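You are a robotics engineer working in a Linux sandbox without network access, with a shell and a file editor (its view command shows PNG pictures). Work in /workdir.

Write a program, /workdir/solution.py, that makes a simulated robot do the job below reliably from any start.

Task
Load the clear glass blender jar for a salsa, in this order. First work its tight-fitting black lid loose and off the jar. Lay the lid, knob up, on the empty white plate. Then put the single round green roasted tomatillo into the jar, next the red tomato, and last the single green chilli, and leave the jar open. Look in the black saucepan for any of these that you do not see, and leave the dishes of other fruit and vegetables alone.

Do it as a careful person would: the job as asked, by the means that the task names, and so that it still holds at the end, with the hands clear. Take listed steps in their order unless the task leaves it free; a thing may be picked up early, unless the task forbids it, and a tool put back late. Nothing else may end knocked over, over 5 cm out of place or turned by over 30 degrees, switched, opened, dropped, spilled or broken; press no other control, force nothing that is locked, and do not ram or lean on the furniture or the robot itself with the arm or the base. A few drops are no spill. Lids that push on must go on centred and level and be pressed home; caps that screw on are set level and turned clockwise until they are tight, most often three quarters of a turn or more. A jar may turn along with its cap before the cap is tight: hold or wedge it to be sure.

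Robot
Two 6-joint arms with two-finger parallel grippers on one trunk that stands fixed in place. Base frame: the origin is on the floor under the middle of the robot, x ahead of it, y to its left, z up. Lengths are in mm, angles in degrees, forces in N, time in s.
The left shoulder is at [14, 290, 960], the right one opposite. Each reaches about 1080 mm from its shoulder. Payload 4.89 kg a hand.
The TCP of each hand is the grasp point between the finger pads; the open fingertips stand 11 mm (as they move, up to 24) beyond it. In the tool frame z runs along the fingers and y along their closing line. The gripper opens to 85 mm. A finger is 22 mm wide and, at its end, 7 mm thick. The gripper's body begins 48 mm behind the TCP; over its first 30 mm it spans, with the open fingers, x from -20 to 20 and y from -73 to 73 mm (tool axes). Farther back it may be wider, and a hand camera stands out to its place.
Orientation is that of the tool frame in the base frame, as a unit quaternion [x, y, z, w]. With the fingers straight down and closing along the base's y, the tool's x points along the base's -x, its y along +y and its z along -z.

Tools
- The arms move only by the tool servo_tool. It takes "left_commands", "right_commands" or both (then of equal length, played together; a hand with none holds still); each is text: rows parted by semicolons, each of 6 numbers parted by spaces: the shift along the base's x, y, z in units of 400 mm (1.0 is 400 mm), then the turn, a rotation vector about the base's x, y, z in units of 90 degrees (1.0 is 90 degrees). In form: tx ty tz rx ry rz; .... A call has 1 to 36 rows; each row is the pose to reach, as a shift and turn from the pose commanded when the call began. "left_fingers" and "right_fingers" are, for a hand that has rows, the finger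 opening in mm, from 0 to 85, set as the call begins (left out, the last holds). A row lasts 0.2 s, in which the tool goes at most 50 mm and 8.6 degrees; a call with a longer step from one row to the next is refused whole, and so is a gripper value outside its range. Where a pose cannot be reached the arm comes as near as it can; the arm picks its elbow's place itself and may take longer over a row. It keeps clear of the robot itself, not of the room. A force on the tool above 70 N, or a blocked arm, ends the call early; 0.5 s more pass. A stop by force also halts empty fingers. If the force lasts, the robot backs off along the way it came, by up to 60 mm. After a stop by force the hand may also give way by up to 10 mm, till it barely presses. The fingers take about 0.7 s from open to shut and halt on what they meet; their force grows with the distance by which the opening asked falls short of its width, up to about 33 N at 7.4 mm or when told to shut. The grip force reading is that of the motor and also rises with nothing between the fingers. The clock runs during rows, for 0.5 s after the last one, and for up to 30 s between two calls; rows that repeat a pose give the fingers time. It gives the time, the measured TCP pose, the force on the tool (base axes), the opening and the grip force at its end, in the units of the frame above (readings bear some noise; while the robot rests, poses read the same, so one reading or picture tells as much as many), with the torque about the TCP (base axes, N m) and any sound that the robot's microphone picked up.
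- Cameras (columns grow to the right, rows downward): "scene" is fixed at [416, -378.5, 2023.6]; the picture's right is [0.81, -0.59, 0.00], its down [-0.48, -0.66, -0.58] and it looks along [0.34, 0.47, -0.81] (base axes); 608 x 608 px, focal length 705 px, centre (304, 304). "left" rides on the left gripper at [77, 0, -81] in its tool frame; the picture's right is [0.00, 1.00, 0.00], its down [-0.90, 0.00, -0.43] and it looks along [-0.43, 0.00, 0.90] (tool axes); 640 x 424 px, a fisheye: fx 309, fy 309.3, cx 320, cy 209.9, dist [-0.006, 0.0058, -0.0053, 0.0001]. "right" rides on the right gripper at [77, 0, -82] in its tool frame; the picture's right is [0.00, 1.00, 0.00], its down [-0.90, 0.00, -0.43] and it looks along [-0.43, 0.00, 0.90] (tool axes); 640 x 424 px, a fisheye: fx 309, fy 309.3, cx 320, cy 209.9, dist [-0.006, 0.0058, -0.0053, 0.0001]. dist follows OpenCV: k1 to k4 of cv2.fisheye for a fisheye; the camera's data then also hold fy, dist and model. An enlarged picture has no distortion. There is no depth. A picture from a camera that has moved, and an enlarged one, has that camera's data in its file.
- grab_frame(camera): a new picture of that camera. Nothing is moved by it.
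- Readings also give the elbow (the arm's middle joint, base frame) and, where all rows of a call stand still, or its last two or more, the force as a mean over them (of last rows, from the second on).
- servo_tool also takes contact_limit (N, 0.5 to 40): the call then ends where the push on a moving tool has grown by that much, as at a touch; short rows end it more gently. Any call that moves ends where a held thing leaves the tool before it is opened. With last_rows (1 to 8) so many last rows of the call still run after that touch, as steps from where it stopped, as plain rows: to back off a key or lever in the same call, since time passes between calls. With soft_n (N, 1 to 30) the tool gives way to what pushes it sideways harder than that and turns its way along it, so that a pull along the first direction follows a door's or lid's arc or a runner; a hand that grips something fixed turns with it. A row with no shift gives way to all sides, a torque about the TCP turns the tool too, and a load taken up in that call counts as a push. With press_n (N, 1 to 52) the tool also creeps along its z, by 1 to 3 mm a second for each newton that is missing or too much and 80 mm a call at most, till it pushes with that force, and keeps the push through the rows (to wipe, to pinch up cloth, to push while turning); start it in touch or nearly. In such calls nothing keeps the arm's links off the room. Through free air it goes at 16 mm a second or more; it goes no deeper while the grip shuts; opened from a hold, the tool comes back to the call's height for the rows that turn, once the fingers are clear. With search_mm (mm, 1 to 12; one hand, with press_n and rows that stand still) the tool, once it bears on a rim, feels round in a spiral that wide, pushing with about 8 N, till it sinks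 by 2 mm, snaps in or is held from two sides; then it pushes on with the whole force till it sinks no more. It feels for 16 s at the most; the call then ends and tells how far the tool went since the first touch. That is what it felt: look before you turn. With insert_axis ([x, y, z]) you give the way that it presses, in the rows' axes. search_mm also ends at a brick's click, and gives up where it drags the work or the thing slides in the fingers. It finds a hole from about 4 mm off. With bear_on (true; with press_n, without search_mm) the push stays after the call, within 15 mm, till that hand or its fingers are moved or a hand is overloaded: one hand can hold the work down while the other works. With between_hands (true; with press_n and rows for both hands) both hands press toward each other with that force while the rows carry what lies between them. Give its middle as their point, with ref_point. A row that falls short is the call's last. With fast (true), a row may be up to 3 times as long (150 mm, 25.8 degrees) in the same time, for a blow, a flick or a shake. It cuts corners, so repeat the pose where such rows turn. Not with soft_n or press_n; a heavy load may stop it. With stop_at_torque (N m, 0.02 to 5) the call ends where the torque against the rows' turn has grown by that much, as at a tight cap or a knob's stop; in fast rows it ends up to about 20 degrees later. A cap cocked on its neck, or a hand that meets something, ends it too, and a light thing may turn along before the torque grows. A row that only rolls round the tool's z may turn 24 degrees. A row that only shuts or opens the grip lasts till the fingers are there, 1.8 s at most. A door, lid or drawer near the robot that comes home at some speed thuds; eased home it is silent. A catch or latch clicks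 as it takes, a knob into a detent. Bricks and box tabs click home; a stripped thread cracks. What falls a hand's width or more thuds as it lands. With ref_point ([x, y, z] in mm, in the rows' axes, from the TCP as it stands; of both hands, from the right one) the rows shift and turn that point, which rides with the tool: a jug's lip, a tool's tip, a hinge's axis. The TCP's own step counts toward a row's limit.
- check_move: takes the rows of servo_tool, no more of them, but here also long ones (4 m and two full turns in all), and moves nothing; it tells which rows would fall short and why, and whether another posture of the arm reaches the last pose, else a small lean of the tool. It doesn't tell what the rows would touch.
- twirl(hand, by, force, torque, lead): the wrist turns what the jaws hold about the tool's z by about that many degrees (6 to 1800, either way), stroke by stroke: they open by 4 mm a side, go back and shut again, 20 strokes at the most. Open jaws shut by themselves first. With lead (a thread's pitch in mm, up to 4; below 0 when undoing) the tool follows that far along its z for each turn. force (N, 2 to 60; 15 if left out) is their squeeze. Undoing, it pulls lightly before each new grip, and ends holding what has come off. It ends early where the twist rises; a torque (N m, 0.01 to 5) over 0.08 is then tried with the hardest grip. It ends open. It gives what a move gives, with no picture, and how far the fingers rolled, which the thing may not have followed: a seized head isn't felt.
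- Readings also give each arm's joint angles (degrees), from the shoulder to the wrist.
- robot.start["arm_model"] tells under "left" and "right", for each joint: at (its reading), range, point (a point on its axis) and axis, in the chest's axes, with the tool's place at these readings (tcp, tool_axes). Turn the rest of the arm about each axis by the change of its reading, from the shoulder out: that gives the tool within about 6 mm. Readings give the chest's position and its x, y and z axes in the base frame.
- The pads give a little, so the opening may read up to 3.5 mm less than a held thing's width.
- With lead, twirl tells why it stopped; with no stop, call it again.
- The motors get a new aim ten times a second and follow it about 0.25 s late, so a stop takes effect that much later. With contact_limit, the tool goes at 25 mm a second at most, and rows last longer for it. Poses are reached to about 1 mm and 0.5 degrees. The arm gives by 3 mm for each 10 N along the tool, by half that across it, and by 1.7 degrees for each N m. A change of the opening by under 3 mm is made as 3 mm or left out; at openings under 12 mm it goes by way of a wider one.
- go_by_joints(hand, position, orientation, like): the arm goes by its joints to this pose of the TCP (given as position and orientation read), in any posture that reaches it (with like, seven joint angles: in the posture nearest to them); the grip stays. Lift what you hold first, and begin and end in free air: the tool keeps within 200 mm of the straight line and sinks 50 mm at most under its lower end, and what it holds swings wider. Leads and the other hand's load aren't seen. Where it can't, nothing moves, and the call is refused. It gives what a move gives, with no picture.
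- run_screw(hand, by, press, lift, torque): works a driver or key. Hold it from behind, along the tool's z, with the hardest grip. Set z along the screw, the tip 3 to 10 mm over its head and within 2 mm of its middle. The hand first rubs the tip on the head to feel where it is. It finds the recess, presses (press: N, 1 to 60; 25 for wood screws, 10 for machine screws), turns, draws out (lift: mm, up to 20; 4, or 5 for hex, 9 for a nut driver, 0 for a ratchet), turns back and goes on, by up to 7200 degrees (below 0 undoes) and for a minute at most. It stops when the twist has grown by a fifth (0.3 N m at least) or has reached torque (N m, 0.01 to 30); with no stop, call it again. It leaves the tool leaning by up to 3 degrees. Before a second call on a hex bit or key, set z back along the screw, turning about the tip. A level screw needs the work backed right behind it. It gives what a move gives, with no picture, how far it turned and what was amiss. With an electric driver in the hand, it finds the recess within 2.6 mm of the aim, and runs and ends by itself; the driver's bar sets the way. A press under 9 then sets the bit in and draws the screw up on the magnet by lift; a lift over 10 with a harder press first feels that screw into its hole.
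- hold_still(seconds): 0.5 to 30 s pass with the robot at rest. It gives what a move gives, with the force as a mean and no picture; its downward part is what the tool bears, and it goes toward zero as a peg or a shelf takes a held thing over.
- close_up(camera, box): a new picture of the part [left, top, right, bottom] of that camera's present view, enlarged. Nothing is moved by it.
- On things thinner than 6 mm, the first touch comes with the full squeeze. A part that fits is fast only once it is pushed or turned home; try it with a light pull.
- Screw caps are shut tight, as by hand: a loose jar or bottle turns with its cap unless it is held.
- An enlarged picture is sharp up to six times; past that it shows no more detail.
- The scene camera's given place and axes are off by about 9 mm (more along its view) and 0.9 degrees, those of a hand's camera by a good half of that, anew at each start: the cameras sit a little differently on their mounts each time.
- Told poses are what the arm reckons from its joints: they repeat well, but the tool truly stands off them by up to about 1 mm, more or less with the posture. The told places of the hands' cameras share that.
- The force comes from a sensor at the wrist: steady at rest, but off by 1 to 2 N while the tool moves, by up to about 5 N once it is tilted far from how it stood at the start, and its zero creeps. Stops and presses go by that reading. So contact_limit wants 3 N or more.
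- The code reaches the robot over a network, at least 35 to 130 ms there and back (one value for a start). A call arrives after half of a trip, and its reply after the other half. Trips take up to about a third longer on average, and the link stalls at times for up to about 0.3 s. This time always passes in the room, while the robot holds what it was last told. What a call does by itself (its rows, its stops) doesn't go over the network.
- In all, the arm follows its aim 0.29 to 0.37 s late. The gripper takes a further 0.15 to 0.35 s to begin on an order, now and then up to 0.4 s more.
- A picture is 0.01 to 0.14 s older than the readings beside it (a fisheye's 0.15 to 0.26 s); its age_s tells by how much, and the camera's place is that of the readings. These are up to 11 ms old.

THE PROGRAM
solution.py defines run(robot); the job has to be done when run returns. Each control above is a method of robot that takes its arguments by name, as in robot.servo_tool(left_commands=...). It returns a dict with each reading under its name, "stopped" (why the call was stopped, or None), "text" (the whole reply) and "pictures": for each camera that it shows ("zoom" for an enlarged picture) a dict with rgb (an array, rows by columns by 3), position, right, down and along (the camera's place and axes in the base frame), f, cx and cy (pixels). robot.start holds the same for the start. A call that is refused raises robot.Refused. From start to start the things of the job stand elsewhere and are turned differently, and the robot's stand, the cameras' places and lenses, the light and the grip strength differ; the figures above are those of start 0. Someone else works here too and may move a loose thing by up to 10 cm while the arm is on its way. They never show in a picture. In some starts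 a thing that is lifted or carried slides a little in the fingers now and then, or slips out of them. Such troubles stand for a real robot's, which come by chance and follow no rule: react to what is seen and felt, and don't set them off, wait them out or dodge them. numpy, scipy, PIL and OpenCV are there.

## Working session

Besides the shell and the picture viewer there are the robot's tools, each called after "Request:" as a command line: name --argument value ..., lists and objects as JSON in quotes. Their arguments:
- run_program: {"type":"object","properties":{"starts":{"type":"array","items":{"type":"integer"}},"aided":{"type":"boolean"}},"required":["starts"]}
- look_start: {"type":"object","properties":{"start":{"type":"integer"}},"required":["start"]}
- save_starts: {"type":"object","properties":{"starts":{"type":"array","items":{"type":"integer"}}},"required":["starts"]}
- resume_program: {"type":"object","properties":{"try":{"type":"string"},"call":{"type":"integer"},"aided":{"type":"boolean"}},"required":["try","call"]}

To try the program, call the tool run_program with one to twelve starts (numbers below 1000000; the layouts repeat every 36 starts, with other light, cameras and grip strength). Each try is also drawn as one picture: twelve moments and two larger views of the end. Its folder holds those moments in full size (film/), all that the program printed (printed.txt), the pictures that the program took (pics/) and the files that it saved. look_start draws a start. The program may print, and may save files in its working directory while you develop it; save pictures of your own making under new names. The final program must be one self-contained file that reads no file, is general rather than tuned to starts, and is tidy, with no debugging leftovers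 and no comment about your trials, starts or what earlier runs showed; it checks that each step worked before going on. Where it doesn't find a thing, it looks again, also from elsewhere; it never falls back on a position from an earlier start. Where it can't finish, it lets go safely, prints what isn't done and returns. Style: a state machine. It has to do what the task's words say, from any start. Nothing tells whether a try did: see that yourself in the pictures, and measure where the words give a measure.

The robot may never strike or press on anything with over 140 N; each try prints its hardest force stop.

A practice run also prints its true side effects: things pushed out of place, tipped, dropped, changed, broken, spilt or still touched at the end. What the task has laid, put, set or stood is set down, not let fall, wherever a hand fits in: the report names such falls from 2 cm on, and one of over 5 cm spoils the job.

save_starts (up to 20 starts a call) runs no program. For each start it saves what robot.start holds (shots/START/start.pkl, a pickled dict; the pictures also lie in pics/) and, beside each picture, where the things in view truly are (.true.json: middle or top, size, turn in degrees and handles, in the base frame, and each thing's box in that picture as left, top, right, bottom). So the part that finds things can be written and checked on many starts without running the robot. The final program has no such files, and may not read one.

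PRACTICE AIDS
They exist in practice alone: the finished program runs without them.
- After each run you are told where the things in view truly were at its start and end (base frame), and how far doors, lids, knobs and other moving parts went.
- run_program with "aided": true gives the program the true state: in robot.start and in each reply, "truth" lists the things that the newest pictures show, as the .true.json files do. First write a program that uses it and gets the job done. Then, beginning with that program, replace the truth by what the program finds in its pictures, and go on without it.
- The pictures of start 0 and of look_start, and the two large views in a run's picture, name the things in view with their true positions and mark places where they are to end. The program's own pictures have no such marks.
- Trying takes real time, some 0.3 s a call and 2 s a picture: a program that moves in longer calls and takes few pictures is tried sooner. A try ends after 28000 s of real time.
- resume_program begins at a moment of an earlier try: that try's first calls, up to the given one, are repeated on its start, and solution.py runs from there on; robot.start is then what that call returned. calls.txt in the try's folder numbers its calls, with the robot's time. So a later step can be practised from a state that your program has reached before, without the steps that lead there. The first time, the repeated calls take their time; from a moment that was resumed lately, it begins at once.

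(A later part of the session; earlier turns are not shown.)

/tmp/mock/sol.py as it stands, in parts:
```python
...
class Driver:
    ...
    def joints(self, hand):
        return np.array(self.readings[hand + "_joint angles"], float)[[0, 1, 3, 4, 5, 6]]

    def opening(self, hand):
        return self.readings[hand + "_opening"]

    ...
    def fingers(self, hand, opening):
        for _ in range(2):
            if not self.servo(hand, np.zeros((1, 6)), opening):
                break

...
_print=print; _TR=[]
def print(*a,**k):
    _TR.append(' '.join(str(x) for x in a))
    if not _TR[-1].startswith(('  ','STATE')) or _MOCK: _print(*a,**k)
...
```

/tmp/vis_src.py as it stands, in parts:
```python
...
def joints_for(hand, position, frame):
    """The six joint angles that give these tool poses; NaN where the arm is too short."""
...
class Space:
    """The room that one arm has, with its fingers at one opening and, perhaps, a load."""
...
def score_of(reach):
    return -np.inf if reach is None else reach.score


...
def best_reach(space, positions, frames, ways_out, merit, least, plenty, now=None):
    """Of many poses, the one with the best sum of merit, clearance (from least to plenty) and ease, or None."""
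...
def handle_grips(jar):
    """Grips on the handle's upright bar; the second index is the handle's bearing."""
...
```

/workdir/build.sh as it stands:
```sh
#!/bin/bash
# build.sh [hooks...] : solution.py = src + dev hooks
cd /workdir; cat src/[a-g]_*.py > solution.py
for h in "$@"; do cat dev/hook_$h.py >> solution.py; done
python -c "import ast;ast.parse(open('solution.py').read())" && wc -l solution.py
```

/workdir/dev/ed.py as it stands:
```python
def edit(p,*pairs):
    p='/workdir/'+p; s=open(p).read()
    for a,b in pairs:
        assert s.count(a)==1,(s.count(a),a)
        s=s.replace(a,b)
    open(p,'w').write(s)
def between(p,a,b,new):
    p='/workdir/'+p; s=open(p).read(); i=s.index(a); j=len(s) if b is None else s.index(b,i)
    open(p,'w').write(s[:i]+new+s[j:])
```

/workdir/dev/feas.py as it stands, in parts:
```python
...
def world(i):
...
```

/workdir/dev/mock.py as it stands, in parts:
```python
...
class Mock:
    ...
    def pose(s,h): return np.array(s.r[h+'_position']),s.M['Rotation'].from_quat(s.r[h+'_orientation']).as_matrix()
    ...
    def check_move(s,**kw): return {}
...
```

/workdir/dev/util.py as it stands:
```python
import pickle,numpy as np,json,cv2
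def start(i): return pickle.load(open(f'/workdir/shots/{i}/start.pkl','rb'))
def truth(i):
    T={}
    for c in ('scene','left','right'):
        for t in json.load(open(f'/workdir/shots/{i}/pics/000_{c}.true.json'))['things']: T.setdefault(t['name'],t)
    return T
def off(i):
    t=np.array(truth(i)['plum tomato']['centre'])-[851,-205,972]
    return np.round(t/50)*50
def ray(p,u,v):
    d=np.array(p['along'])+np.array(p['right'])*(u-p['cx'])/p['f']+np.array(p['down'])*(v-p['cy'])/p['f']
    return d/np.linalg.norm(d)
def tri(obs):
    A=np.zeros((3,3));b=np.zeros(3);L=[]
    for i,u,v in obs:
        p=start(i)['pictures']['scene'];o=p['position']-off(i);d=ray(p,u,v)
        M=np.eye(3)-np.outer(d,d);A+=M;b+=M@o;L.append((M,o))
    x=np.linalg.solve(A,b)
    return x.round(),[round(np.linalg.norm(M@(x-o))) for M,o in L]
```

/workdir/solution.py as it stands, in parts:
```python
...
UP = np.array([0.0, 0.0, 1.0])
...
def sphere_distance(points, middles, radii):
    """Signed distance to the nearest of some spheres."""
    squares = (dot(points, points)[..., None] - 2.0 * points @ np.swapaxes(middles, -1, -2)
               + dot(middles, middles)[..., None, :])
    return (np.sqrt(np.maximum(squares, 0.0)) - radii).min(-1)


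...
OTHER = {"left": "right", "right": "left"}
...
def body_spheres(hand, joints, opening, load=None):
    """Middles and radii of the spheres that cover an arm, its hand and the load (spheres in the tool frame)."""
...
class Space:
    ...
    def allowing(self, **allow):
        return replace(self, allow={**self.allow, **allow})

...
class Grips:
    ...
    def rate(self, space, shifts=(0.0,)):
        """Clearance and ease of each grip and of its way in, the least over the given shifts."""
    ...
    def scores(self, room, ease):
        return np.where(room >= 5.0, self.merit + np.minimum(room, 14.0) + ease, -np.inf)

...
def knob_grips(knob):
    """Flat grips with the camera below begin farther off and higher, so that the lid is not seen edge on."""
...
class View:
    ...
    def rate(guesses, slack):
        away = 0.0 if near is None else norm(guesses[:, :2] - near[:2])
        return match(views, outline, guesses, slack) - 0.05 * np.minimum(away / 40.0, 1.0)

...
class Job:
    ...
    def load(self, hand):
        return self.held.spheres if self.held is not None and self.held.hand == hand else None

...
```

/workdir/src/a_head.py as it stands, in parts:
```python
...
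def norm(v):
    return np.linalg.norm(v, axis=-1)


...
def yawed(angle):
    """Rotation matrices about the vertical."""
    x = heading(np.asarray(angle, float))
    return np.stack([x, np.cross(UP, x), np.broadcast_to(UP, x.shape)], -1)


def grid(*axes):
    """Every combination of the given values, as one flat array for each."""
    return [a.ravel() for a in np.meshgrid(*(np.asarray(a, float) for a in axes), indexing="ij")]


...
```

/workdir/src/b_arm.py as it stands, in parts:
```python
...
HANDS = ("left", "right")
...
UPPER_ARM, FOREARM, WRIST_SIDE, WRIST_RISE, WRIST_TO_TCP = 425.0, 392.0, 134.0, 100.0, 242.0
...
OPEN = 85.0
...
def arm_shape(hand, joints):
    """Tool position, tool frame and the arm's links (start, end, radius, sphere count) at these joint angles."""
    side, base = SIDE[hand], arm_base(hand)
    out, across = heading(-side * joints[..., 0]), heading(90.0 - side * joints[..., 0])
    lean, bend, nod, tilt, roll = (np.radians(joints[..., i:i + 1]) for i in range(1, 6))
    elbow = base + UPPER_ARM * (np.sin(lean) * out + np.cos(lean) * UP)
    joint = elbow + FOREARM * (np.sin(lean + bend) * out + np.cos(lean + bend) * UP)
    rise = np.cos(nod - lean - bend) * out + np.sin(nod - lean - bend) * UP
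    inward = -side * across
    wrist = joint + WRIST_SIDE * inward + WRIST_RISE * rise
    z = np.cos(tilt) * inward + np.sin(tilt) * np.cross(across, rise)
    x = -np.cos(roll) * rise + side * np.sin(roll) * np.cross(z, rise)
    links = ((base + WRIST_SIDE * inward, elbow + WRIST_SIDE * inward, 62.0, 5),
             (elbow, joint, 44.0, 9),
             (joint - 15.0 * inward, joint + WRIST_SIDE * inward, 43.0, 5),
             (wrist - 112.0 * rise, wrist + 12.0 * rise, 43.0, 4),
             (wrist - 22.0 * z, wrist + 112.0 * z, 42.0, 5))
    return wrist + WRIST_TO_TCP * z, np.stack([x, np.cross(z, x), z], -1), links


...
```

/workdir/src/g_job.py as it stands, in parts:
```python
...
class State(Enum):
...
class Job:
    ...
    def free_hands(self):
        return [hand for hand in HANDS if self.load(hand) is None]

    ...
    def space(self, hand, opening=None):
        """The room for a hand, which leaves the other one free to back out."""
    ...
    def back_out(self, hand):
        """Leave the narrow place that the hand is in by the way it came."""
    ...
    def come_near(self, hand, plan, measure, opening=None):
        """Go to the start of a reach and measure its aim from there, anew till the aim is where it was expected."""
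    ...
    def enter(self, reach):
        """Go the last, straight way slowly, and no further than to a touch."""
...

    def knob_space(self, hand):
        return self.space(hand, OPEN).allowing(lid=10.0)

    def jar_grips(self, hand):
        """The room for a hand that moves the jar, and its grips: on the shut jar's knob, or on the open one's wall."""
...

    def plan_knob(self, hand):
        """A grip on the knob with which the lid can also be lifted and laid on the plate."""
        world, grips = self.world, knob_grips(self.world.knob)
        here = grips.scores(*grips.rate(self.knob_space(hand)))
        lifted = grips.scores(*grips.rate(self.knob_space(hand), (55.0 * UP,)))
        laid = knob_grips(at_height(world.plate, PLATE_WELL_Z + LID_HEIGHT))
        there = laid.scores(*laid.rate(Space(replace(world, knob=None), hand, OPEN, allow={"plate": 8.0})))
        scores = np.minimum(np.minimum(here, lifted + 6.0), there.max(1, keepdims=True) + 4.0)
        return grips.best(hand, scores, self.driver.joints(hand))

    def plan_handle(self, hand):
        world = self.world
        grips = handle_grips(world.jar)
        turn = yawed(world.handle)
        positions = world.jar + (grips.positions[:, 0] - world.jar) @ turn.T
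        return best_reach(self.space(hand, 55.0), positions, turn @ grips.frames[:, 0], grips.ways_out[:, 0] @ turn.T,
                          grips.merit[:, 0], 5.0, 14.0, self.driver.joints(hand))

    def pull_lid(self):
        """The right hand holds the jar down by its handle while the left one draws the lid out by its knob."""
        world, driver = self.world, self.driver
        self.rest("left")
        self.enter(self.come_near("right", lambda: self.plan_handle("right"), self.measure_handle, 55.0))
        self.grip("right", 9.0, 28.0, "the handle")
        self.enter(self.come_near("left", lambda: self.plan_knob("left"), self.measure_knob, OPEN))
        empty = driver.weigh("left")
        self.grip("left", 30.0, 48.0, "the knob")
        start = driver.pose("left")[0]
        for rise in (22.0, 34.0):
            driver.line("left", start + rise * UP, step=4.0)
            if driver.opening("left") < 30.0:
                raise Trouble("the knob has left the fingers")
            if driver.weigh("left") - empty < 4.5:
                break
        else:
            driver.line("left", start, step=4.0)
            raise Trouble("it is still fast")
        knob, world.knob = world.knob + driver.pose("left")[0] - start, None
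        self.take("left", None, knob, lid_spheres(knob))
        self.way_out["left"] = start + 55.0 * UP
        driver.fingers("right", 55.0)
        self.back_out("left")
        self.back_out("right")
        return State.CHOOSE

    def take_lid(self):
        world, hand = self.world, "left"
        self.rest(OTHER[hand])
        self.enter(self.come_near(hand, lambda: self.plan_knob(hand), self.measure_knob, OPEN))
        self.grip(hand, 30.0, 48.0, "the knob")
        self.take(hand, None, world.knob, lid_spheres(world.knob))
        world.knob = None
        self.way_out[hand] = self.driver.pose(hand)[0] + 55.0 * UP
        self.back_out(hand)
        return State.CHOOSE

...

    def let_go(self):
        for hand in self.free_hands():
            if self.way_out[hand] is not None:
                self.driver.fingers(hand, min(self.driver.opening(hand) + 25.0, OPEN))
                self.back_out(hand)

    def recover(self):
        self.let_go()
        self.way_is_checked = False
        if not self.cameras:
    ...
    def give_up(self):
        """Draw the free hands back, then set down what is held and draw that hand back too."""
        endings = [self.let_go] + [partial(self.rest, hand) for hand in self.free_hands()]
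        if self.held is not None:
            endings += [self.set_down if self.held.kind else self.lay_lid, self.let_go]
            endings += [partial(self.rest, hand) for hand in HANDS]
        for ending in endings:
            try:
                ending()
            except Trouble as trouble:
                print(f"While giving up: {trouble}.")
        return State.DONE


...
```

```bash
cd /workdir && cat > /tmp/fit.py <<'EOF'
import sys,pickle,re,collections; sys.path.insert(0,'/workdir')
from solution import *
np.set_printoptions(suppress=True, precision=0, linewidth=160)
now,op,out=pickle.load(open('runs/075_start413/probe.pkl','rb'))
L=np.array([3.1,26.,49.,84.9,72.4,-60.2]);G=np.array([-25.7,26.9,33.1,71.2,70.9,-58.8])
def sph(hand,js,op,ru,re_):
    m,r=body_spheres(hand,js,op); r=r.copy(); r[:5]=ru
    if re_:
        e=np.stack([(m[...,4,:]*s+m[...,5,:]*(1-s)) for s in (0.33,0.66)],-2)
        m=np.concatenate([m,e],-2); r=np.r_[r,re_,re_]
    return m,r
for ru,re_ in ((62,0),(70,0),(80,0),(85,0),(62,70),(75,75),(80,70),(80,80)):
    g=[];ok=[]
    for hand,js,t in out:
        mo,ro=sph(OTHER[hand],now[OTHER[hand]],op[OTHER[hand]],ru,re_)
        m=re.search(r'\(row (\d+): ([^;]*);',t)
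        ms,r=sph(hand,js,op[hand],ru,re_)
        d=(sphere_distance(ms,mo,ro)-r).min(-1)
        if m and 'other arm' in m.group(2):
            k=int(m.group(1))-1; g.append(d[k]); 
        elif not m: ok.append(d.min())
    mo,ro=sph('right',now['right'],55,ru,re_)
    ms,r=sph('left',np.linspace(L,G,11),40,ru,re_)
    print(ru,re_,'refused at',np.percentile(g,[0,10,50,75,90,97,100]),'passed',np.percentile(ok,[0,10,50,90]),'look',(sphere_distance(ms,mo,ro)-r).min(-1))
EOF
python /tmp/fit.py; cat dev/mock.py; cat dev/mockall.sh dev/mc.sh
```

```text
62 0 refused at [-28.  -5.  18.  24.  26.  29.  37.] passed [-37. -12.   7.  22.] look [55. 57. 50. 44. 39. 36. 35. 35. 36. 40. 44.]
70 0 refused at [-28.  -6.  11.  17.  19.  22.  29.] passed [-37. -12.   7.  21.] look [54. 49. 42. 36. 31. 28. 27. 27. 28. 32. 36.]
80 0 refused at [-35. -11.   3.   7.  10.  14.  24.] passed [-37. -12.   6.  21.] look [44. 39. 32. 26. 21. 18. 17. 17. 18. 22. 26.]
85 0 refused at [-40. -11.   1.   3.   7.  12.  24.] passed [-37. -13.   4.  20.] look [39. 34. 27. 21. 16. 13. 12. 12. 13. 17. 21.]
62 70 refused at [-28.  -5.  16.  21.  25.  27.  37.] passed [-37. -12.   7.  21.] look [55. 53. 50. 44. 39. 36. 35. 35. 36. 40. 44.]
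75 75 refused at [-30.  -8.   7.  12.  14.  17.  24.] passed [-37. -12.   6.  20.] look [49. 44. 37. 31. 26. 23. 22. 22. 23. 27. 31.]
80 70 refused at [-35. -11.   3.   7.  10.  14.  24.] passed [-37. -12.   6.  20.] look [44. 39. 32. 26. 21. 18. 17. 17. 18. 22. 26.]
80 80 refused at [-35. -11.   3.   7.  10.  14.  24.] passed [-37. -12.   6.  20.] look [44. 39. 32. 26. 21. 18. 17. 17. 18. 22. 26.]
import sys,copy,io,contextlib,os,time; sys.path.insert(0,'/workdir/dev')
import util, numpy as np, glob
src=''.join(open(f).read() for f in sorted(glob.glob('/workdir/src/[a-g]_*.py')))+open('/workdir/dev/hook_log.py').read()+open('/workdir/dev/hook_truth.py').read()
src+='''
_MOCK=True
'''
os.makedirs('/tmp/mock',exist_ok=True); open('/tmp/mock/sol.py','w').write(src)
MODE=os.environ.get('MODE')
class Mock:
    class Refused(Exception): pass
    def __init__(s,i,M,seed=0):
        s.M=M; s.start=util.start(i); s.T=copy.deepcopy(util.truth(i)); s.start['truth']=copy.deepcopy(list(s.T.values()))
        s.r={k:v for k,v in s.start.items() if k not in('pictures','truth')}; s.att={}; s.lidon=True; s.clock=0
        s.rng=np.random.default_rng(seed); s.done=False; s.note=''; s.T0=copy.deepcopy(s.T); s.victim=s.rng.choice(['roasted tomatillo','plum tomato','jalapeno chilli'])
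    def pose(s,h): return np.array(s.r[h+'_position']),s.M['Rotation'].from_quat(s.r[h+'_orientation']).as_matrix()
    def reply(s):
        s.r['clock']=s.clock; return {**copy.deepcopy(s.r),'truth':copy.deepcopy(list(s.T.values()))}
    def grab_frame(s,camera): return {'pictures':{camera:s.pose(camera)},'truth':copy.deepcopy(list(s.T.values()))}
    def free(s,c,r,skip):
        M=s.M; w=M['_R'].job.world; o=M['_off'](); ax=M['_jar']()[0]
        ok=c[0]>648+o[0]+r*0.7 and c[1]>-35+o[1]+r*0.7 and c[0]<1230+o[0]-r
        for m,rr in [(s.T['enamel plate']['centre'],106),(s.T['jalapeno chilli']['centre'],30 if skip!='chilli' else -99),(ax,52 if skip!='jar' else -99)]+[(p[0],p[1]) for p in w.clutter]:
            ok&=np.linalg.norm(np.subtract(m[:2],c[:2]))>r+rr
        return ok
    def trouble(s,h,P1):
        M=s.M; rng=s.rng
        if MODE=='jar' and not s.done and not s.lidon and 'blender jar' not in s.att.values() and M['_R'].state=='lay_lid':
            s.done=True; ax=M['_jar']()[0]
            for _ in range(200):
                d=rng.uniform(50,100)*M['heading'](rng.uniform(0,360))
                if s.free(ax+d,60,'jar'): break
            else: return
            t=s.T['blender jar']; t['centre']=list(t['centre']+d); t['handles']=[list(t['handles'][0]+d)]; s.note='jar %s>%s'%(ax[:2].astype(int),(ax+d)[:2].astype(int))
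        if MODE in('jar2','jar4') and not s.done and M['_R'].state=='deliver' and (MODE=='jar4' or s.att.get(h)==s.victim):
            s.done=True; ax=M['_jar']()[0]
            for _ in range(200):
                d=rng.uniform(70,100)*M['heading'](rng.uniform(-30,100) if rng.random()<0.7 else rng.uniform(0,360))
                if MODE=='jar4': d=np.array([80.,30,0])
                if s.free(ax+d,60,'jar'): break
            else: return
            t=s.T['blender jar']; t['centre']=list(t['centre']+d); t['handles']=[list(t['handles'][0]+d)]; s.note='%s jar %s>%s'%(s.att.get(h),ax[:2].astype(int),(ax+d)[:2].astype(int))
        n=s.att.get(h)
        if MODE=='slip' and not s.done and n==s.victim and M['_R'].state=='deliver':
            s.done=True; t=s.T[n]; a=np.array(s.T0[n]['centre']); b=M['_jar']()[0]; w=M['_R'].job.world
            for _ in range(200):
                c=a+rng.uniform(0,0.8)*(b-a)+rng.normal(0,45,3); r=np.linalg.norm((c-w.pan)[:2])
                if (s.free(c,22,'chilli' if 'chilli' in n else '') or c[1]<w.corner[1]-45 and c[0]>w.corner[0]+60 and not 72<r<135) and (n=='plum tomato' or np.linalg.norm((c-s.T['plum tomato']['centre'])[:2])>50): break
            c[2]=w.ground(c)+{'j':11,'p':25,'r':17}[n[0]]; t['centre']=list(c); t['yaw']=rng.uniform(-180,180); s.att.pop(h); s.r[h+'_grip_force']=0
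            s.note='%s %s jar %s pan %s'%(n.split()[1],c.astype(int),b[:2].astype(int),w.pan[:2].astype(int))
    def check_move(s,**kw): return {}
    def hold_still(s,seconds): return s.reply()
    def servo_tool(s,**kw):
        M=s.M; Rot=M['Rotation']; h='left' if 'left_commands' in kw else 'right'
        rows=np.array([[float(v) for v in r.split()] for r in kw[h+'_commands'].split(';')]); assert len(rows)<=36
        p,R=s.pose(h); P=np.vstack([p,p+rows[:,:3]*400]); Q=np.concatenate([[R],Rot.from_rotvec(rows[:,3:]*90,degrees=True).as_matrix()@R])
        assert np.linalg.norm(np.diff(P,axis=0),axis=1).max()<=50, np.linalg.norm(np.diff(P,axis=0),axis=1)
        assert M['turn_between'](Q[1:],Q[:-1]).max()<=8.6, M['turn_between'](Q[1:],Q[:-1])
        q=M['joints_for'](h,P,Q); assert np.isfinite(q).all() and (np.abs(q[:,5])<175).all(), q
        s.clock+=0.2*len(rows)+0.8+(np.linalg.norm(P[-1]-p)/25 if 'contact_limit' in kw else 0)
        f=kw.get(h+'_fingers')
        if f is not None:
            w=None; name=None
            J=s.T['blender jar']; ax=np.array(J['handles'][0])-106.7*M['heading'](J['yaw'])
            for n,wd,c in (('blender lid',39.5,s.T['blender lid']['handles'][0]),('blender jar',16,J['handles'][0]),('roasted tomatillo',36,None),('plum tomato',46.5,None),('jalapeno chilli',26,None)):
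                c=s.T[n]['centre'] if c is None else c
                if np.linalg.norm(p-c)<25: w,name=wd,n
            if w is None and abs(np.linalg.norm((p-ax)[:2])-70)<7 and 1110<p[2]<1146: w,name=6,'blender jar'
            if w is not None and f<w: s.r[h+'_opening']=w; s.r[h+'_grip_force']=min(25,3*(w-f)); s.att[h]=name
            else:
                s.r[h+'_opening']=f; s.r[h+'_grip_force']=0; n=s.att.pop(h,None)
                if n and 'blender' not in n and s.T[n]['centre'][2]>1050: s.T[n]['centre'][2]=940
        P1,Q1=P[-1].copy(),Q[-1]
        if kw.get('contact_limit',99)<5 and h in s.att and P1[2]<990: P1[2]+=6
        D=Q1@R.T; names=[s.att[h]] if h in s.att else []
        if names==['blender lid'] and s.lidon:
            if len(s.att)==2 and P1[2]>p[2]+10: s.lidon=False
            else: names.append('blender jar')
        for n in names:
            t=s.T[n]; t['centre']=list(P1+D@(np.array(t['centre'])-p)); t['yaw']=M['bearing'](D@M['heading'](t['yaw']))
            if 'handles' in t: t['handles']=[list(P1+D@(np.array(t['handles'][0])-p))]
        s.trouble(h,P1)
        s.r[h+'_position']=[round(float(v),1) for v in P1]; s.r[h+'_orientation']=list(Rot.from_matrix(Q1).as_quat())
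        q=M['joints_for'](h,P1,Q1); s.r[h+'_joint angles']=[q[0],q[1],0,*q[2:]]
        return s.reply()
import pickle
MAPS=pickle.load(open('/workdir/dev/maps.pkl','rb'))
os.chdir('/tmp/mock')
for i in ([int(a) for a in sys.argv[1:]] or range(36)):
    M={'__name__':'__main__'}; exec(compile(src,'/tmp/mock/sol.py','exec'),M); m=Mock(i%36,M,i); b=io.StringIO()
    if MAPS:
        c=[v for k,v in MAPS.items() if int(k.split('start')[1])==i] or [v for k,v in MAPS.items() if int(k.split('start')[1])%36==i%36]
        if c: M['find_clutter']=lambda views,world,c=c[i//36%len(c)]: c
    if os.environ.get('NOISE'):
        rng=np.random.default_rng(i); f0=M['find_item']; co=M['find_corner']; dc=np.r_[rng.normal(0,4,2),0]; dm=np.r_[rng.normal(0,4,2),0]; cl=M['find_clutter']
        def fi(kind,*a,f0=f0,M=M,rng=rng):
            it=f0(kind,*a)
            if it is not None: it.middle=it.middle+np.r_[rng.normal(0,2.5,2),0]-(7*M['heading'](it.yaw) if kind.name=='chilli' else 0); it.yaw+=rng.normal(0,5)
            return it
        M['find_item']=fi; M['find_corner']=lambda v,co=co,dc=dc: co(v)+dc
        M['find_clutter']=lambda v,w,cl=cl,dm=dm,dr=rng.uniform(-2,8): [(p+dm,r+dr,t) for p,r,t in cl(v,w)]
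    if os.environ.get('HIDE'):
        def fh(kind,views,world,near=None,f1=M['find_item'],M=M,rng=np.random.default_rng(i+5),st={}):
            n=4
            if near is None and len(views)==n: st[kind]=rng.integers(0,4) if rng.random()<0.5 else 0
            if near is None and len(views)<n+st.get(kind,0) and M['_R'].job.troubles.total()>0: return None
            return f1(kind,views,world,near)
        M['find_item']=fh
    with contextlib.redirect_stdout(b): M['run'](m)
    o=b.getvalue(); open(f'/tmp/mock/{i}.txt','w').write(o)
    L=o.splitlines()
    if MODE:
        bad=[l for l in L if l.startswith(('Could','Not done','While','Trace')) and 'left the fingers' not in l or 'Error' in l]
        print(i,m.note,'slides',o.count('STATE slide_jar'),'|',*sorted(set(bad)),L[-1][4:],flush=True); continue
    print(i,' '.join(l.split()[1] for l in L if l.startswith('STATE'))[:260]); print('    ',*[l for l in L if not l.startswith(('STATE','  #'))][-6:],sep=' / ',flush=True)
#!/bin/bash
cd /workdir; A=(${@:-$(seq 0 35)}); a=(); b=(); for i in "${!A[@]}"; do if ((i%2)); then a+=(${A[$i]}); else b+=(${A[$i]}); fi; done
(timeout 560 python dev/mock.py ${b[@]} > /tmp/o0 2>&1 & ([ ${#a[@]} -gt 0 ] && timeout 560 python dev/mock.py ${a[@]} || true) > /tmp/o1 2>&1; wait)
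cat /tmp/o0 /tmp/o1 | sed 's/calibrate survey //; s/pick deliver peek/PDP/g; s/The jar is loaded and open. . END//; s/ check survey//; s/pull_lid lay_lid/LID/' | paste - - | sort -n | cut -c1-330
#!/bin/bash
# mc.sh mode first last
cd /workdir; export MODE=$1
(python dev/mock.py $(seq $2 2 $3) > /tmp/mc0 2>&1 & python dev/mock.py $(seq $(($2+1)) 2 $3) > /tmp/mc1 2>&1; wait)
cat /tmp/mc0 /tmp/mc1 | sort -n > /tmp/mc_$1.txt; wc -l < /tmp/mc_$1.txt; grep -v "| clock" /tmp/mc_$1.txt | cut -c1-330
```

```bash
cd /workdir && grep -l SHORT runs/*/trace.txt 2>/dev/null | wc -l; grep -h SHORT runs/*/trace.txt | cut -c1-170 | tail; python - <<'EOF'
exec(open('dev/ed.py').read())
edit('src/b_arm.py',("elbow + WRIST_SIDE * inward, 62.0, 5)","elbow + WRIST_SIDE * inward, 82.0, 5)"))
edit('src/g_job.py',('''    def let_go(self):
        for hand in self.free_hands():
            if self.way_out[hand] is not None:
                self.driver.fingers(hand, min(self.driver.opening(hand) + 25.0, OPEN))
                self.back_out(hand)

    def recover(self):
        self.let_go()
''','''    def let_go(self, hand):
        if self.way_out[hand] is not None:
            self.driver.fingers(hand, min(self.driver.opening(hand) + 25.0, OPEN))
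            self.back_out(hand)

    def draw_back(self):
        """Bring the hands that carry nothing to rest, so that neither arm bars the other's way."""
        for action in (self.let_go, self.rest):
            for hand in self.free_hands():
                try:
                    action(hand)
                except Trouble as trouble:
                    print(f"Could not draw the {hand} hand back: {trouble}.")

    def recover(self):
        self.draw_back()
'''),('''        endings = [self.let_go] + [partial(self.rest, hand) for hand in self.free_hands()]
        if self.held is not None:
            endings += [self.set_down if self.held.kind else self.lay_lid, self.let_go]
            endings += [partial(self.rest, hand) for hand in HANDS]
        for ending in endings:
            try:
                ending()
            except Trouble as trouble:
                print(f"While giving up: {trouble}.")
        return State.DONE
''','''        self.draw_back()
        if self.held is not None:
            put_down = self.lay_lid if self.held.kind is None else self.set_down
            try:
                put_down()
            except Trouble as trouble:
                print(f"Could not put the load down: {trouble}.")
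            self.draw_back()
        return State.DONE
'''))
edit('dev/mock.py',("    def check_move(s,**kw): return {}\n",'''    def check_move(s,**kw):
        M=s.M; Rot=M['Rotation']; h='left' if 'left_commands' in kw else 'right'; o=M['OTHER'][h]
        rows=np.array([[float(v) for v in r.split()] for r in kw[h+'_commands'].split(';')])
        p,R=s.pose(h); q=M['joints_for'](h,p+rows[:,:3]*400,Rot.from_rotvec(rows[:,3:]*90,degrees=True).as_matrix()@R)
        a,ra=M['body_spheres'](h,q,s.r[h+'_opening']); b,rb=M['body_spheres'](o,M['joints_for'](o,*s.pose(o)),s.r[o+'_opening'])
        ra[:5]=rb[:5]=82; g=(M['sphere_distance'](a,b,rb)-ra).min(); s.least=min(getattr(s,'least',999),g)
        return {h+' hand would fall short':1} if g<float(os.environ.get('KEEP',14)) else {}
'''),("print(i,' '.join(l.split()[1]","print(i,'gap%d'%m.least,' '.join(l.split()[1]"))
EOF
grep -n "partial" src/*.py dev/hook_*.py
```

```text
0
src/a_head.py:12:from functools import partial
```

```bash
cd /workdir && sed -i '/^from functools import partial$/d' src/a_head.py && ./build.sh && grep -n "partial" dev/*.py | head -3; time dev/mockall.sh
```

```text
1997 solution.py
0 gap101 turn_jar turn_jar LID turn_back turn_back PDP pick deliver set_down PDP PDP	     /  clock 291 calls 231 cpu 10 troubles 0
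1 gap123 LID PDP PDP PDP	     /  clock 184 calls 153 cpu 19 troubles 0
2 gap118 turn_jar LID turn_back PDP PDP PDP	     /  clock 209 calls 179 cpu 18 troubles 0
3 gap112 slide_jar pick set_down slide_jar LID PDP PDP PDP	     /  clock 270 calls 209 cpu 13 troubles 0
4 gap104 turn_jar LID turn_back PDP PDP PDP	     /  clock 224 calls 183 cpu 14 troubles 0
5 gap115 LID PDP PDP PDP	     /  clock 173 calls 149 cpu 16 troubles 0
6 gap109 turn_jar turn_jar LID turn_back pick deliver set_down PDP pick deliver set_down PDP PDP	     /  clock 307 calls 239 cpu 16 troubles 0
7 gap119 LID PDP PDP PDP	     /  clock 194 calls 155 cpu 21 troubles 0
8 gap100 LID PDP PDP PDP	     /  clock 188 calls 153 cpu 17 troubles 0
9 gap104 LID PDP PDP PDP	     /  clock 190 calls 153 cpu 14 troubles 0
10 gap57 slide_jar LID PDP PDP PDP	     /  clock 181 calls 153 cpu 27 troubles 0
11 gap115 slide_jar pick set_down slide_jar LID PDP PDP PDP	     /  clock 256 calls 205 cpu 23 troubles 0
12 gap98 LID PDP PDP PDP	     /  clock 194 calls 153 cpu 9 troubles 0
13 gap32 turn_jar LID turn_back PDP PDP PDP	     /  clock 241 calls 183 cpu 17 troubles 0
14 gap124 turn_jar LID turn_back PDP PDP PDP	     /  clock 210 calls 179 cpu 16 troubles 0
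15 gap33 turn_jar LID turn_back PDP PDP PDP	     /  clock 214 calls 179 cpu 17 troubles 0
16 gap110 turn_jar turn_jar LID turn_back turn_back PDP PDP PDP	     /  clock 257 calls 209 cpu 14 troubles 0
17 gap42 slide_jar pick set_down slide_jar turn_jar LID turn_back PDP PDP PDP	     /  clock 288 calls 229 cpu 22 troubles 0
18 gap115 LID PDP PDP PDP	     /  clock 198 calls 157 cpu 16 troubles 0
19 gap33 turn_jar LID turn_back PDP PDP PDP	     /  clock 215 calls 179 cpu 21 troubles 0
20 gap104 turn_jar LID turn_back PDP PDP PDP	     /  clock 225 calls 181 cpu 15 troubles 0
21 gap120 turn_jar LID turn_back PDP PDP PDP	     /  clock 212 calls 179 cpu 14 troubles 0
22 gap63 slide_jar pick set_down slide_jar LID PDP PDP PDP	     /  clock 255 calls 205 cpu 23 troubles 0
23 gap118 turn_jar LID turn_back PDP PDP PDP	     /  clock 220 calls 181 cpu 17 troubles 0
24 gap23 turn_jar LID turn_back PDP PDP PDP	     /  clock 222 calls 179 cpu 15 troubles 0
25 gap127 LID PDP PDP PDP	     /  clock 190 calls 153 cpu 18 troubles 0
26 gap39 turn_jar turn_jar LID turn_back PDP PDP PDP	     /  clock 256 calls 195 cpu 8 troubles 0
27 gap30 slide_jar pick set_down slide_jar turn_jar LID turn_back PDP PDP PDP	     /  clock 282 calls 229 cpu 26 troubles 0
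28 gap19 turn_jar LID turn_back PDP PDP PDP	     /  clock 242 calls 183 cpu 14 troubles 0
29 gap31 LID PDP PDP PDP	     /  clock 187 calls 151 cpu 19 troubles 0
30 gap117 turn_jar LID turn_back PDP PDP PDP	     /  clock 210 calls 179 cpu 17 troubles 0
31 gap50 LID PDP PDP PDP	     /  clock 185 calls 153 cpu 14 troubles 0
32 gap103 turn_jar LID turn_back PDP PDP PDP	     /  clock 221 calls 179 cpu 18 troubles 0
33 gap34 LID PDP PDP PDP	     /  clock 192 calls 153 cpu 11 troubles 0
34 gap114 turn_jar LID turn_back PDP PDP PDP	     /  clock 236 calls 183 cpu 12 troubles 0
35 gap82 LID PDP PDP PDP	     /  clock 206 calls 159 cpu 7 troubles 0
real	5m11.840s
user	9m45.730s
sys	0m2.604s
```

```bash
cd /workdir && KEEP=40 dev/mockall.sh 13 15 17 19 24 26 27 28 29 33 > /tmp/keep.txt; cat /tmp/keep.txt; for i in 13 15 19 24 26 27 28 29 33; do echo == $i; grep -v "^  \|^STATE" /tmp/mock/$i.txt | uniq -c; done
```

```text
13 gap32 turn_jar pull_lid recover survey LID turn_back PDP PDP PDP	     / Could not pull the lid off: the left arm cannot make the move. /  clock 280 calls 218 cpu 26 troubles 1
15 gap33 turn_jar pull_lid recover survey pull_lid recover survey lay_lid turn_back PDP PDP PDP	     / Could not pull the lid off: the left arm cannot make the move. / Could not pull the lid off: the right arm cannot make the move. /  clock 272 calls 229 cpu 28 troubles 2
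17 gap42 slide_jar pick set_down slide_jar turn_jar LID turn_back PDP PDP PDP	     /  clock 288 calls 229 cpu 23 troubles 0
19 gap33 turn_jar pull_lid recover survey LID turn_back PDP PDP PDP	     / Could not pull the lid off: the left arm cannot make the move. /  clock 259 calls 214 cpu 26 troubles 1
24 gap21 turn_jar pull_lid recover survey pull_lid recover survey pull_lid recover survey pull_lid recover survey pull_lid recover survey pull_lid recover survey pull_lid recover survey pull_lid recover survey pull_lid recover survey pull_lid recover s	     / Could not pull the lid off: the left arm cannot make the move. / Could
26 gap39 turn_jar turn_jar pull_lid recover survey LID turn_back PDP PDP PDP	     / Could not pull the lid off: the left arm cannot make the move. /  clock 295 calls 230 cpu 12 troubles 1
27 gap30 slide_jar pick set_down slide_jar turn_jar pull_lid recover survey LID turn_back PDP PDP PDP	     / Could not pull the lid off: the left arm cannot make the move. /  clock 321 calls 264 cpu 34 troubles 1
28 gap26 turn_jar pull_lid recover survey pull_lid recover survey pull_lid recover survey pull_lid recover survey pull_lid recover survey pull_lid recover survey pull_lid recover survey pull_lid recover survey pull_lid recover survey pull_lid recover s	     / Could not pull the lid off: the left arm cannot make the move. / Could
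29 gap31 pull_lid recover survey pull_lid recover survey pull_lid recover survey pull_lid recover survey pull_lid recover survey pull_lid recover survey pull_lid recover survey pull_lid recover survey pull_lid recover survey pull_lid recover survey pul	     / Could not pull the lid off: the left arm cannot make the move. / Could
33 gap34 pull_lid recover survey pull_lid recover survey pull_lid recover survey pull_lid recover survey pull_lid recover survey pull_lid recover survey pull_lid recover survey pull_lid recover survey pull_lid recover survey pull_lid recover survey pul	     / Could not pull the lid off: the left arm cannot make the move. / Could
== 13
      1 Could not pull the lid off: the left arm cannot make the move.
      1 The jar is loaded and open.
      1 END clock 280 calls 218 cpu 26 troubles 1
== 15
      1 Could not pull the lid off: the left arm cannot make the move.
      1 Could not pull the lid off: the right arm cannot make the move.
      1 The jar is loaded and open.
      1 END clock 272 calls 229 cpu 28 troubles 2
== 19
      1 Could not pull the lid off: the left arm cannot make the move.
      1 The jar is loaded and open.
      1 END clock 259 calls 214 cpu 26 troubles 1
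== 24
     13 Could not pull the lid off: the left arm cannot make the move.
      1 Not done: the lid is not on the plate; the tomatillo is not in the jar; the tomato is not in the jar; the chilli is not in the jar; the jar does not stand as it stood.
      1 END clock 578 calls 481 cpu 58 troubles 13
== 26
      1 Could not pull the lid off: the left arm cannot make the move.
      1 The jar is loaded and open.
      1 END clock 295 calls 230 cpu 12 troubles 1
== 27
      1 Could not pull the lid off: the left arm cannot make the move.
      1 The jar is loaded and open.
      1 END clock 321 calls 264 cpu 34 troubles 1
== 28
     13 Could not pull the lid off: the left arm cannot make the move.
      1 Not done: the lid is not on the plate; the tomatillo is not in the jar; the tomato is not in the jar; the chilli is not in the jar; the jar does not stand as it stood.
      1 END clock 589 calls 481 cpu 47 troubles 13
== 29
     13 Could not pull the lid off: the left arm cannot make the move.
      1 Not done: the lid is not on the plate; the tomatillo is not in the jar; the tomato is not in the jar; the chilli is not in the jar.
      1 END clock 587 calls 475 cpu 52 troubles 13
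== 33
     13 Could not pull the lid off: the left arm cannot make the move.
      1 Not done: the lid is not on the plate; the tomatillo is not in the jar; the tomato is not in the jar; the chilli is not in the jar.
      1 END clock 564 calls 475 cpu 36 troubles 13
```

```bash
cd /workdir && python - <<'EOF'
exec(open('dev/ed.py').read())
edit('dev/mock.py',("g=(M['sphere_distance'](a,b,rb)-ra).min(); s.least=min(getattr(s,'least',999),g)","""D=np.linalg.norm(a[:,:,None]-b,axis=-1)-ra[:,None]-rb; g=D.min()
        if g<getattr(s,'least',999):
            N=['up%d'%i for i in range(5)]+['fore%d'%i for i in range(9)]+['w1']*5+['w2']*4+['w3']*5+['hand']*200; k,i,j=np.unravel_index(D.argmin(),D.shape)
            s.least=g; s.where='%s:%s-%s:%s@%s,row%d/%d'%(h[0],N[i],o[0],N[j],M['_R'].state,k+1,len(rows))"""),("'gap%d'%m.least","'gap%d'%m.least,m.where"))
EOF
dev/mockall.sh 13 15 17 19 24 26 27 28 29 33 | cut -c1-90
```

```text
13 gap32 l:hand-r:hand@pull_lid,row3/4 turn_jar LID turn_back PDP PDP PDP	     /  clock 24
15 gap33 l:hand-r:hand@pull_lid,row2/4 turn_jar LID turn_back PDP PDP PDP	     /  clock 21
17 gap42 r:w3-l:up4@pull_lid,row4/5 slide_jar pick set_down slide_jar turn_jar LID turn_ba
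19 gap33 l:hand-r:hand@pull_lid,row2/4 turn_jar LID turn_back PDP PDP PDP	     /  clock 21
24 gap23 l:hand-r:hand@pull_lid,row3/4 turn_jar LID turn_back PDP PDP PDP	     /  clock 22
26 gap39 l:hand-r:hand@pull_lid,row3/4 turn_jar turn_jar LID turn_back PDP PDP PDP	     / 
27 gap30 l:hand-r:hand@pull_lid,row3/4 slide_jar pick set_down slide_jar turn_jar LID turn
28 gap19 l:w2-r:w2@pull_lid,row3/4 turn_jar LID turn_back PDP PDP PDP	     /  clock 242 ca
29 gap31 l:w2-r:w2@pull_lid,row3/4 LID PDP PDP PDP	     /  clock 187 calls 151 cpu 17 trou
33 gap34 l:w2-r:w2@pull_lid,row3/4 LID PDP PDP PDP	     /  clock 192 calls 153 cpu 11 trou
```

```bash
cd /workdir && cat > dev/hook_pair.py <<'EOF'


_ph=Job.plan_handle
def _plan_handle(self,hand):
    r=_ph(self,hand)
    if not getattr(self,'_shown',0):
        self._shown=1; world=self.world; grips=handle_grips(world.jar); turn=yawed(world.handle)
        P=world.jar+(grips.positions[:,0]-world.jar)@turn.T; F=turn@grips.frames[:,0]; W=grips.ways_out[:,0]@turn.T
        A,PI,RO=grid([-12,0,12],[8,18,30,42],[0,180]); _print('jar',world.jar,'handle',world.handle)
        sp0=self.space
        for i in range(len(P)):
            x=best_reach(sp0(hand,55.0),P[i:i+1],F[i:i+1],W[i:i+1],grips.merit[i:i+1,0],5.0,14.0,self.driver.joints(hand))
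            if x is None: continue
            m,ra=body_spheres(hand,joints_for(hand,P[i],F[i]),55.0); m2,_=body_spheres(hand,joints_for(hand,P[i]+W[i],F[i]),55.0)
            self.space=lambda h,o=None: Space(world,h,OPEN,(np.vstack([m,m2]),np.tile(ra,2)))
            t=_tm.process_time(); k=self.plan_knob('left'); t=_tm.process_time()-t; del self.space
            g=None
            if k: a,rb=body_spheres('left',joints_for('left',k.position,k.frame),OPEN); g=(sphere_distance(a,m,ra)-rb).min()
            _print('PAIR',A[i],PI[i],RO[i],'right %.1f'%x.score,'left %.1f'%score_of(k),'gap',g and round(g),'%.1fs'%t,'*' if np.allclose(F[i],r.frame) else '')
        raise SystemExit
    return r
Job.plan_handle=_plan_handle
EOF
sed "s#+open('/workdir/dev/hook_truth.py').read()#&+open('/workdir/dev/hook_pair.py').read()#; s#with contextlib.redirect_stdout(b): M\['run'\](m)#M['run'](m)#" dev/mock.py > dev/mock_pair.py
(for i in 28 24; do python dev/mock_pair.py $i | grep "PAIR\|^jar"; done > /tmp/p0 & for i in 29 17; do python dev/mock_pair.py $i | grep "PAIR\|^jar"; done > /tmp/p1; wait); cat /tmp/p0 /tmp/p1
```

```text
jar [867.0017626  -53.00038963 900.        ] handle 145.00017794772214
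PAIR -12.0 42.0 0.0 right 4.0 left -inf gap None 0.4s 
PAIR -12.0 42.0 180.0 right 6.0 left -inf gap None 0.3s 
PAIR 0.0 42.0 0.0 right 8.0 left -3.0 gap 26 0.4s 
PAIR 0.0 42.0 180.0 right 9.7 left -7.2 gap 20 0.4s *
PAIR 12.0 8.0 180.0 right 0.7 left 4.5 gap 50 0.4s 
PAIR 12.0 30.0 0.0 right 6.2 left 4.5 gap 47 0.4s 
PAIR 12.0 30.0 180.0 right 6.9 left 3.4 gap 26 0.4s 
PAIR 12.0 42.0 0.0 right 4.8 left 2.4 gap 34 0.4s 
PAIR 12.0 42.0 180.0 right 6.2 left 0.5 gap 24 0.4s 
jar [880.00109177  37.00014639 900.        ] handle 147.00018626064713
PAIR 0.0 42.0 0.0 right 7.9 left -1.7 gap 25 0.4s 
PAIR 0.0 42.0 180.0 right 9.6 left -3.2 gap 24 0.4s *
PAIR 12.0 30.0 0.0 right 6.1 left 4.6 gap 50 0.4s 
PAIR 12.0 30.0 180.0 right 7.2 left 4.5 gap 31 0.4s 
PAIR 12.0 42.0 0.0 right 4.7 left 4.5 gap 32 0.4s 
PAIR 12.0 42.0 180.0 right 6.1 left 4.4 gap 27 0.4s 
jar [797. -56. 900.] handle 133.0
PAIR 0.0 42.0 0.0 right 9.5 left -2.3 gap 31 0.4s *
PAIR 0.0 42.0 180.0 right 9.2 left -8.2 gap 24 0.4s 
PAIR 12.0 42.0 0.0 right 6.4 left 4.6 gap 38 0.4s 
PAIR 12.0 42.0 180.0 right 5.1 left 4.3 gap 29 0.4s 
jar [755.0012507  172.99838328 900.        ] handle 164.99985961800695
PAIR -12.0 42.0 0.0 right 4.1 left 7.0 gap 100 0.6s 
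PAIR -12.0 42.0 180.0 right 5.8 left 7.0 gap 38 0.6s 
PAIR 0.0 42.0 0.0 right 8.2 left 8.9 gap 110 0.7s 
PAIR 0.0 42.0 180.0 right 9.4 left 8.9 gap 51 0.6s *
PAIR 12.0 8.0 0.0 right 0.7 left 8.9 gap 115 0.9s 
PAIR 12.0 8.0 180.0 right 3.2 left 8.9 gap 115 0.9s 
PAIR 12.0 18.0 0.0 right 7.6 left 8.9 gap 117 0.8s 
PAIR 12.0 18.0 180.0 right 7.6 left 8.9 gap 102 0.7s 
PAIR 12.0 30.0 0.0 right 6.3 left 8.9 gap 112 0.7s 
PAIR 12.0 30.0 180.0 right 6.9 left 8.9 gap 74 0.8s 
PAIR 12.0 42.0 0.0 right 4.9 left 8.9 gap 105 0.7s 
PAIR 12.0 42.0 180.0 right 5.8 left 8.9 gap 48 0.7s 
```

```bash
cd /workdir && grep -n "knob_space\|plan_knob" src/*.py dev/hook_*.py && python - <<'EOF'
exec(open('dev/ed.py').read())
edit('src/g_job.py',('''    def knob_space(self, hand):
        return self.space(hand, OPEN).allowing(lid=10.0)

''',''),
('''    def plan_knob(self, hand):
        """A grip on the knob with which the lid can also be lifted and laid on the plate."""
        world, grips = self.world, knob_grips(self.world.knob)
        here = grips.scores(*grips.rate(self.knob_space(hand)))
        lifted = grips.scores(*grips.rate(self.knob_space(hand), (55.0 * UP,)))
''','''    def plan_knob(self, space):
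        """A grip on the knob with which the lid can also be lifted and laid on the plate."""
        world, hand, grips = self.world, space.hand, knob_grips(self.world.knob)
        here = grips.scores(*grips.rate(space.allowing(lid=10.0)))
        lifted = grips.scores(*grips.rate(space.allowing(lid=10.0), (55.0 * UP,)))
'''),
('''    def plan_handle(self, hand):
        world = self.world
        grips = handle_grips(world.jar)
        turn = yawed(world.handle)
        positions = world.jar + (grips.positions[:, 0] - world.jar) @ turn.T
        return best_reach(self.space(hand, 55.0), positions, turn @ grips.frames[:, 0], grips.ways_out[:, 0] @ turn.T,
                          grips.merit[:, 0], 5.0, 14.0, self.driver.joints(hand))
''','''    def plan_handle(self, hand):
        """A grip on the handle, rather one that leaves the other arm room for its best grip on the knob."""
        world, other = self.world, OTHER[hand]
        grips, turn = handle_grips(world.jar), yawed(world.handle)
        positions = world.jar + (grips.positions[:, 0] - world.jar) @ turn.T
        frames, merit = turn @ grips.frames[:, 0], grips.merit[:, 0]
        pull = self.plan_knob(Space(world, other, OPEN))
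        if pull is not None:
            other_arm = body_spheres(other, joints_for(other, pull.position, pull.frame), OPEN)
            middles, radii = body_spheres(hand, joints_for(hand, positions, frames), 55.0)
            merit = merit + 0.15 * np.minimum((sphere_distance(middles, *other_arm) - radii).min(-1), 80.0)
        return best_reach(self.space(hand, 55.0), positions, frames, grips.ways_out[:, 0] @ turn.T, merit, 5.0, 14.0,
                          self.driver.joints(hand))

    def grip_knob(self, hand):
        self.enter(self.come_near(hand, lambda: self.plan_knob(self.space(hand, OPEN)), self.measure_knob, OPEN))
'''),
('''        self.enter(self.come_near("left", lambda: self.plan_knob("left"), self.measure_knob, OPEN))
''','''        self.reach_for_knob("left")
'''),
('''        self.enter(self.come_near(hand, lambda: self.plan_knob(hand), self.measure_knob, OPEN))
''','''        self.reach_for_knob(hand)
'''),("def grip_knob(self, hand)","def reach_for_knob(self, hand)"))
EOF
./build.sh; awk 'length>120' solution.py; dev/mockall.sh | cut -c1-150
```

```text
src/g_job.py:441:    def knob_space(self, hand):
src/g_job.py:554:    def plan_knob(self, hand):
src/g_job.py:557:        here = grips.scores(*grips.rate(self.knob_space(hand)))
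src/g_job.py:558:        lifted = grips.scores(*grips.rate(self.knob_space(hand), (55.0 * UP,)))
src/g_job.py:578:        self.enter(self.come_near("left", lambda: self.plan_knob("left"), self.measure_knob, OPEN))
src/g_job.py:602:        self.enter(self.come_near(hand, lambda: self.plan_knob(hand), self.measure_knob, OPEN))
dev/hook_pair.py:16:            t=_tm.process_time(); k=self.plan_knob('left'); t=_tm.process_time()-t; del self.space
2003 solution.py
0 gap101 l:hand-r:hand@pull_lid,row5/6 turn_jar turn_jar LID turn_back turn_back PDP pick deliver set_down PDP PDP	     /  clock 291 calls 231 cpu 9 t
1 gap123 l:hand-r:hand@pull_lid,row1/8 LID PDP PDP PDP	     /  clock 184 calls 153 cpu 17 troubles 0
2 gap118 l:hand-r:hand@pull_lid,row3/4 turn_jar LID turn_back PDP PDP PDP	     /  clock 209 calls 179 cpu 17 troubles 0
3 gap112 l:hand-r:hand@pull_lid,row3/4 slide_jar pick set_down slide_jar LID PDP PDP PDP	     /  clock 270 calls 209 cpu 12 troubles 0
4 gap104 l:hand-r:hand@calibrate,row2/10 turn_jar LID turn_back PDP PDP PDP	     /  clock 224 calls 183 cpu 12 troubles 0
5 gap115 l:hand-r:hand@pull_lid,row3/4 LID PDP PDP PDP	     /  clock 173 calls 149 cpu 14 troubles 0
6 gap109 l:hand-r:hand@pull_lid,row3/4 turn_jar turn_jar LID turn_back pick deliver set_down PDP pick deliver set_down PDP PDP	     /  clock 307 calls
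7 gap119 l:hand-r:hand@pull_lid,row1/8 LID PDP PDP PDP	     /  clock 194 calls 155 cpu 18 troubles 0
8 gap100 l:hand-r:hand@pull_lid,row3/4 LID PDP PDP PDP	     /  clock 188 calls 153 cpu 15 troubles 0
9 gap104 l:hand-r:hand@calibrate,row1/9 LID PDP PDP PDP	     /  clock 190 calls 153 cpu 13 troubles 0
10 gap57 r:w3-l:up3@pull_lid,row4/5 slide_jar LID PDP PDP PDP	     /  clock 181 calls 153 cpu 25 troubles 0
11 gap115 l:hand-r:hand@pull_lid,row3/4 slide_jar pick set_down slide_jar LID PDP PDP PDP	     /  clock 256 calls 205 cpu 21 troubles 0
12 gap98 l:hand-r:hand@pull_lid,row3/4 LID PDP PDP PDP	     /  clock 194 calls 153 cpu 9 troubles 0
13 gap53 r:w3-l:up4@pull_lid,row4/5 turn_jar LID turn_back PDP PDP PDP	     /  clock 239 calls 183 cpu 19 troubles 0
14 gap124 l:hand-r:hand@pull_lid,row1/8 turn_jar LID turn_back PDP PDP PDP	     /  clock 210 calls 179 cpu 20 troubles 0
15 gap49 r:w3-l:fore4@pull_lid,row4/5 turn_jar LID turn_back PDP PDP PDP	     /  clock 214 calls 179 cpu 22 troubles 0
16 gap110 l:hand-r:hand@pull_lid,row3/4 turn_jar turn_jar LID turn_back turn_back PDP PDP PDP	     /  clock 257 calls 209 cpu 16 troubles 0
17 gap42 r:w3-l:up4@pull_lid,row4/5 slide_jar pick set_down slide_jar turn_jar LID turn_back PDP PDP PDP	     /  clock 286 calls 229 cpu 26 troubles 0
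18 gap115 l:hand-r:hand@pull_lid,row3/4 LID PDP PDP PDP	     /  clock 198 calls 157 cpu 20 troubles 0
19 gap43 r:w3-l:fore4@pull_lid,row4/5 turn_jar LID turn_back PDP PDP PDP	     /  clock 216 calls 179 cpu 25 troubles 0
20 gap104 l:hand-r:hand@calibrate,row1/10 turn_jar LID turn_back PDP PDP PDP	     /  clock 225 calls 181 cpu 19 troubles 0
21 gap120 l:hand-r:hand@pull_lid,row1/8 turn_jar LID turn_back PDP PDP PDP	     /  clock 212 calls 179 cpu 16 troubles 0
22 gap63 r:w3-l:up3@pull_lid,row4/5 slide_jar pick set_down slide_jar LID PDP PDP PDP	     /  clock 255 calls 205 cpu 26 troubles 0
23 gap118 l:hand-r:hand@pull_lid,row1/8 turn_jar LID turn_back PDP PDP PDP	     /  clock 220 calls 181 cpu 20 troubles 0
24 gap49 l:w2-r:w2@pull_lid,row3/4 turn_jar LID turn_back PDP PDP PDP	     /  clock 218 calls 179 cpu 20 troubles 0
25 gap127 l:hand-r:hand@pull_lid,row1/8 LID PDP PDP PDP	     /  clock 190 calls 153 cpu 20 troubles 0
26 gap58 r:w3-l:up4@pull_lid,row4/5 turn_jar turn_jar LID turn_back PDP PDP PDP	     /  clock 254 calls 195 cpu 10 troubles 0
27 gap48 r:w3-l:fore3@pull_lid,row4/5 slide_jar pick set_down slide_jar turn_jar LID turn_back PDP PDP PDP	     /  clock 281 calls 229 cpu 26 troubles
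28 gap47 l:w2-r:w2@pull_lid,row3/4 turn_jar LID turn_back PDP PDP PDP	     /  clock 239 calls 183 cpu 18 troubles 0
29 gap37 l:w2-r:w2@pull_lid,row3/4 LID PDP PDP PDP	     /  clock 183 calls 151 cpu 18 troubles 0
30 gap117 l:hand-r:hand@pull_lid,row1/8 turn_jar LID turn_back PDP PDP PDP	     /  clock 210 calls 179 cpu 17 troubles 0
31 gap84 r:w3-l:up4@pull_lid,row4/5 LID PDP PDP PDP	     /  clock 187 calls 153 cpu 12 troubles 0
32 gap103 l:hand-r:hand@calibrate,row1/9 turn_jar LID turn_back PDP PDP PDP	     /  clock 221 calls 179 cpu 15 troubles 0
33 gap34 l:w2-r:w2@pull_lid,row3/4 LID PDP PDP PDP	     /  clock 192 calls 153 cpu 10 troubles 0
34 gap114 l:hand-r:hand@pull_lid,row3/4 turn_jar LID turn_back PDP PDP PDP	     /  clock 236 calls 183 cpu 11 troubles 0
35 gap82 l:hand-r:hand@pull_lid,row4/5 LID PDP PDP PDP	     /  clock 206 calls 159 cpu 7 troubles 0
```

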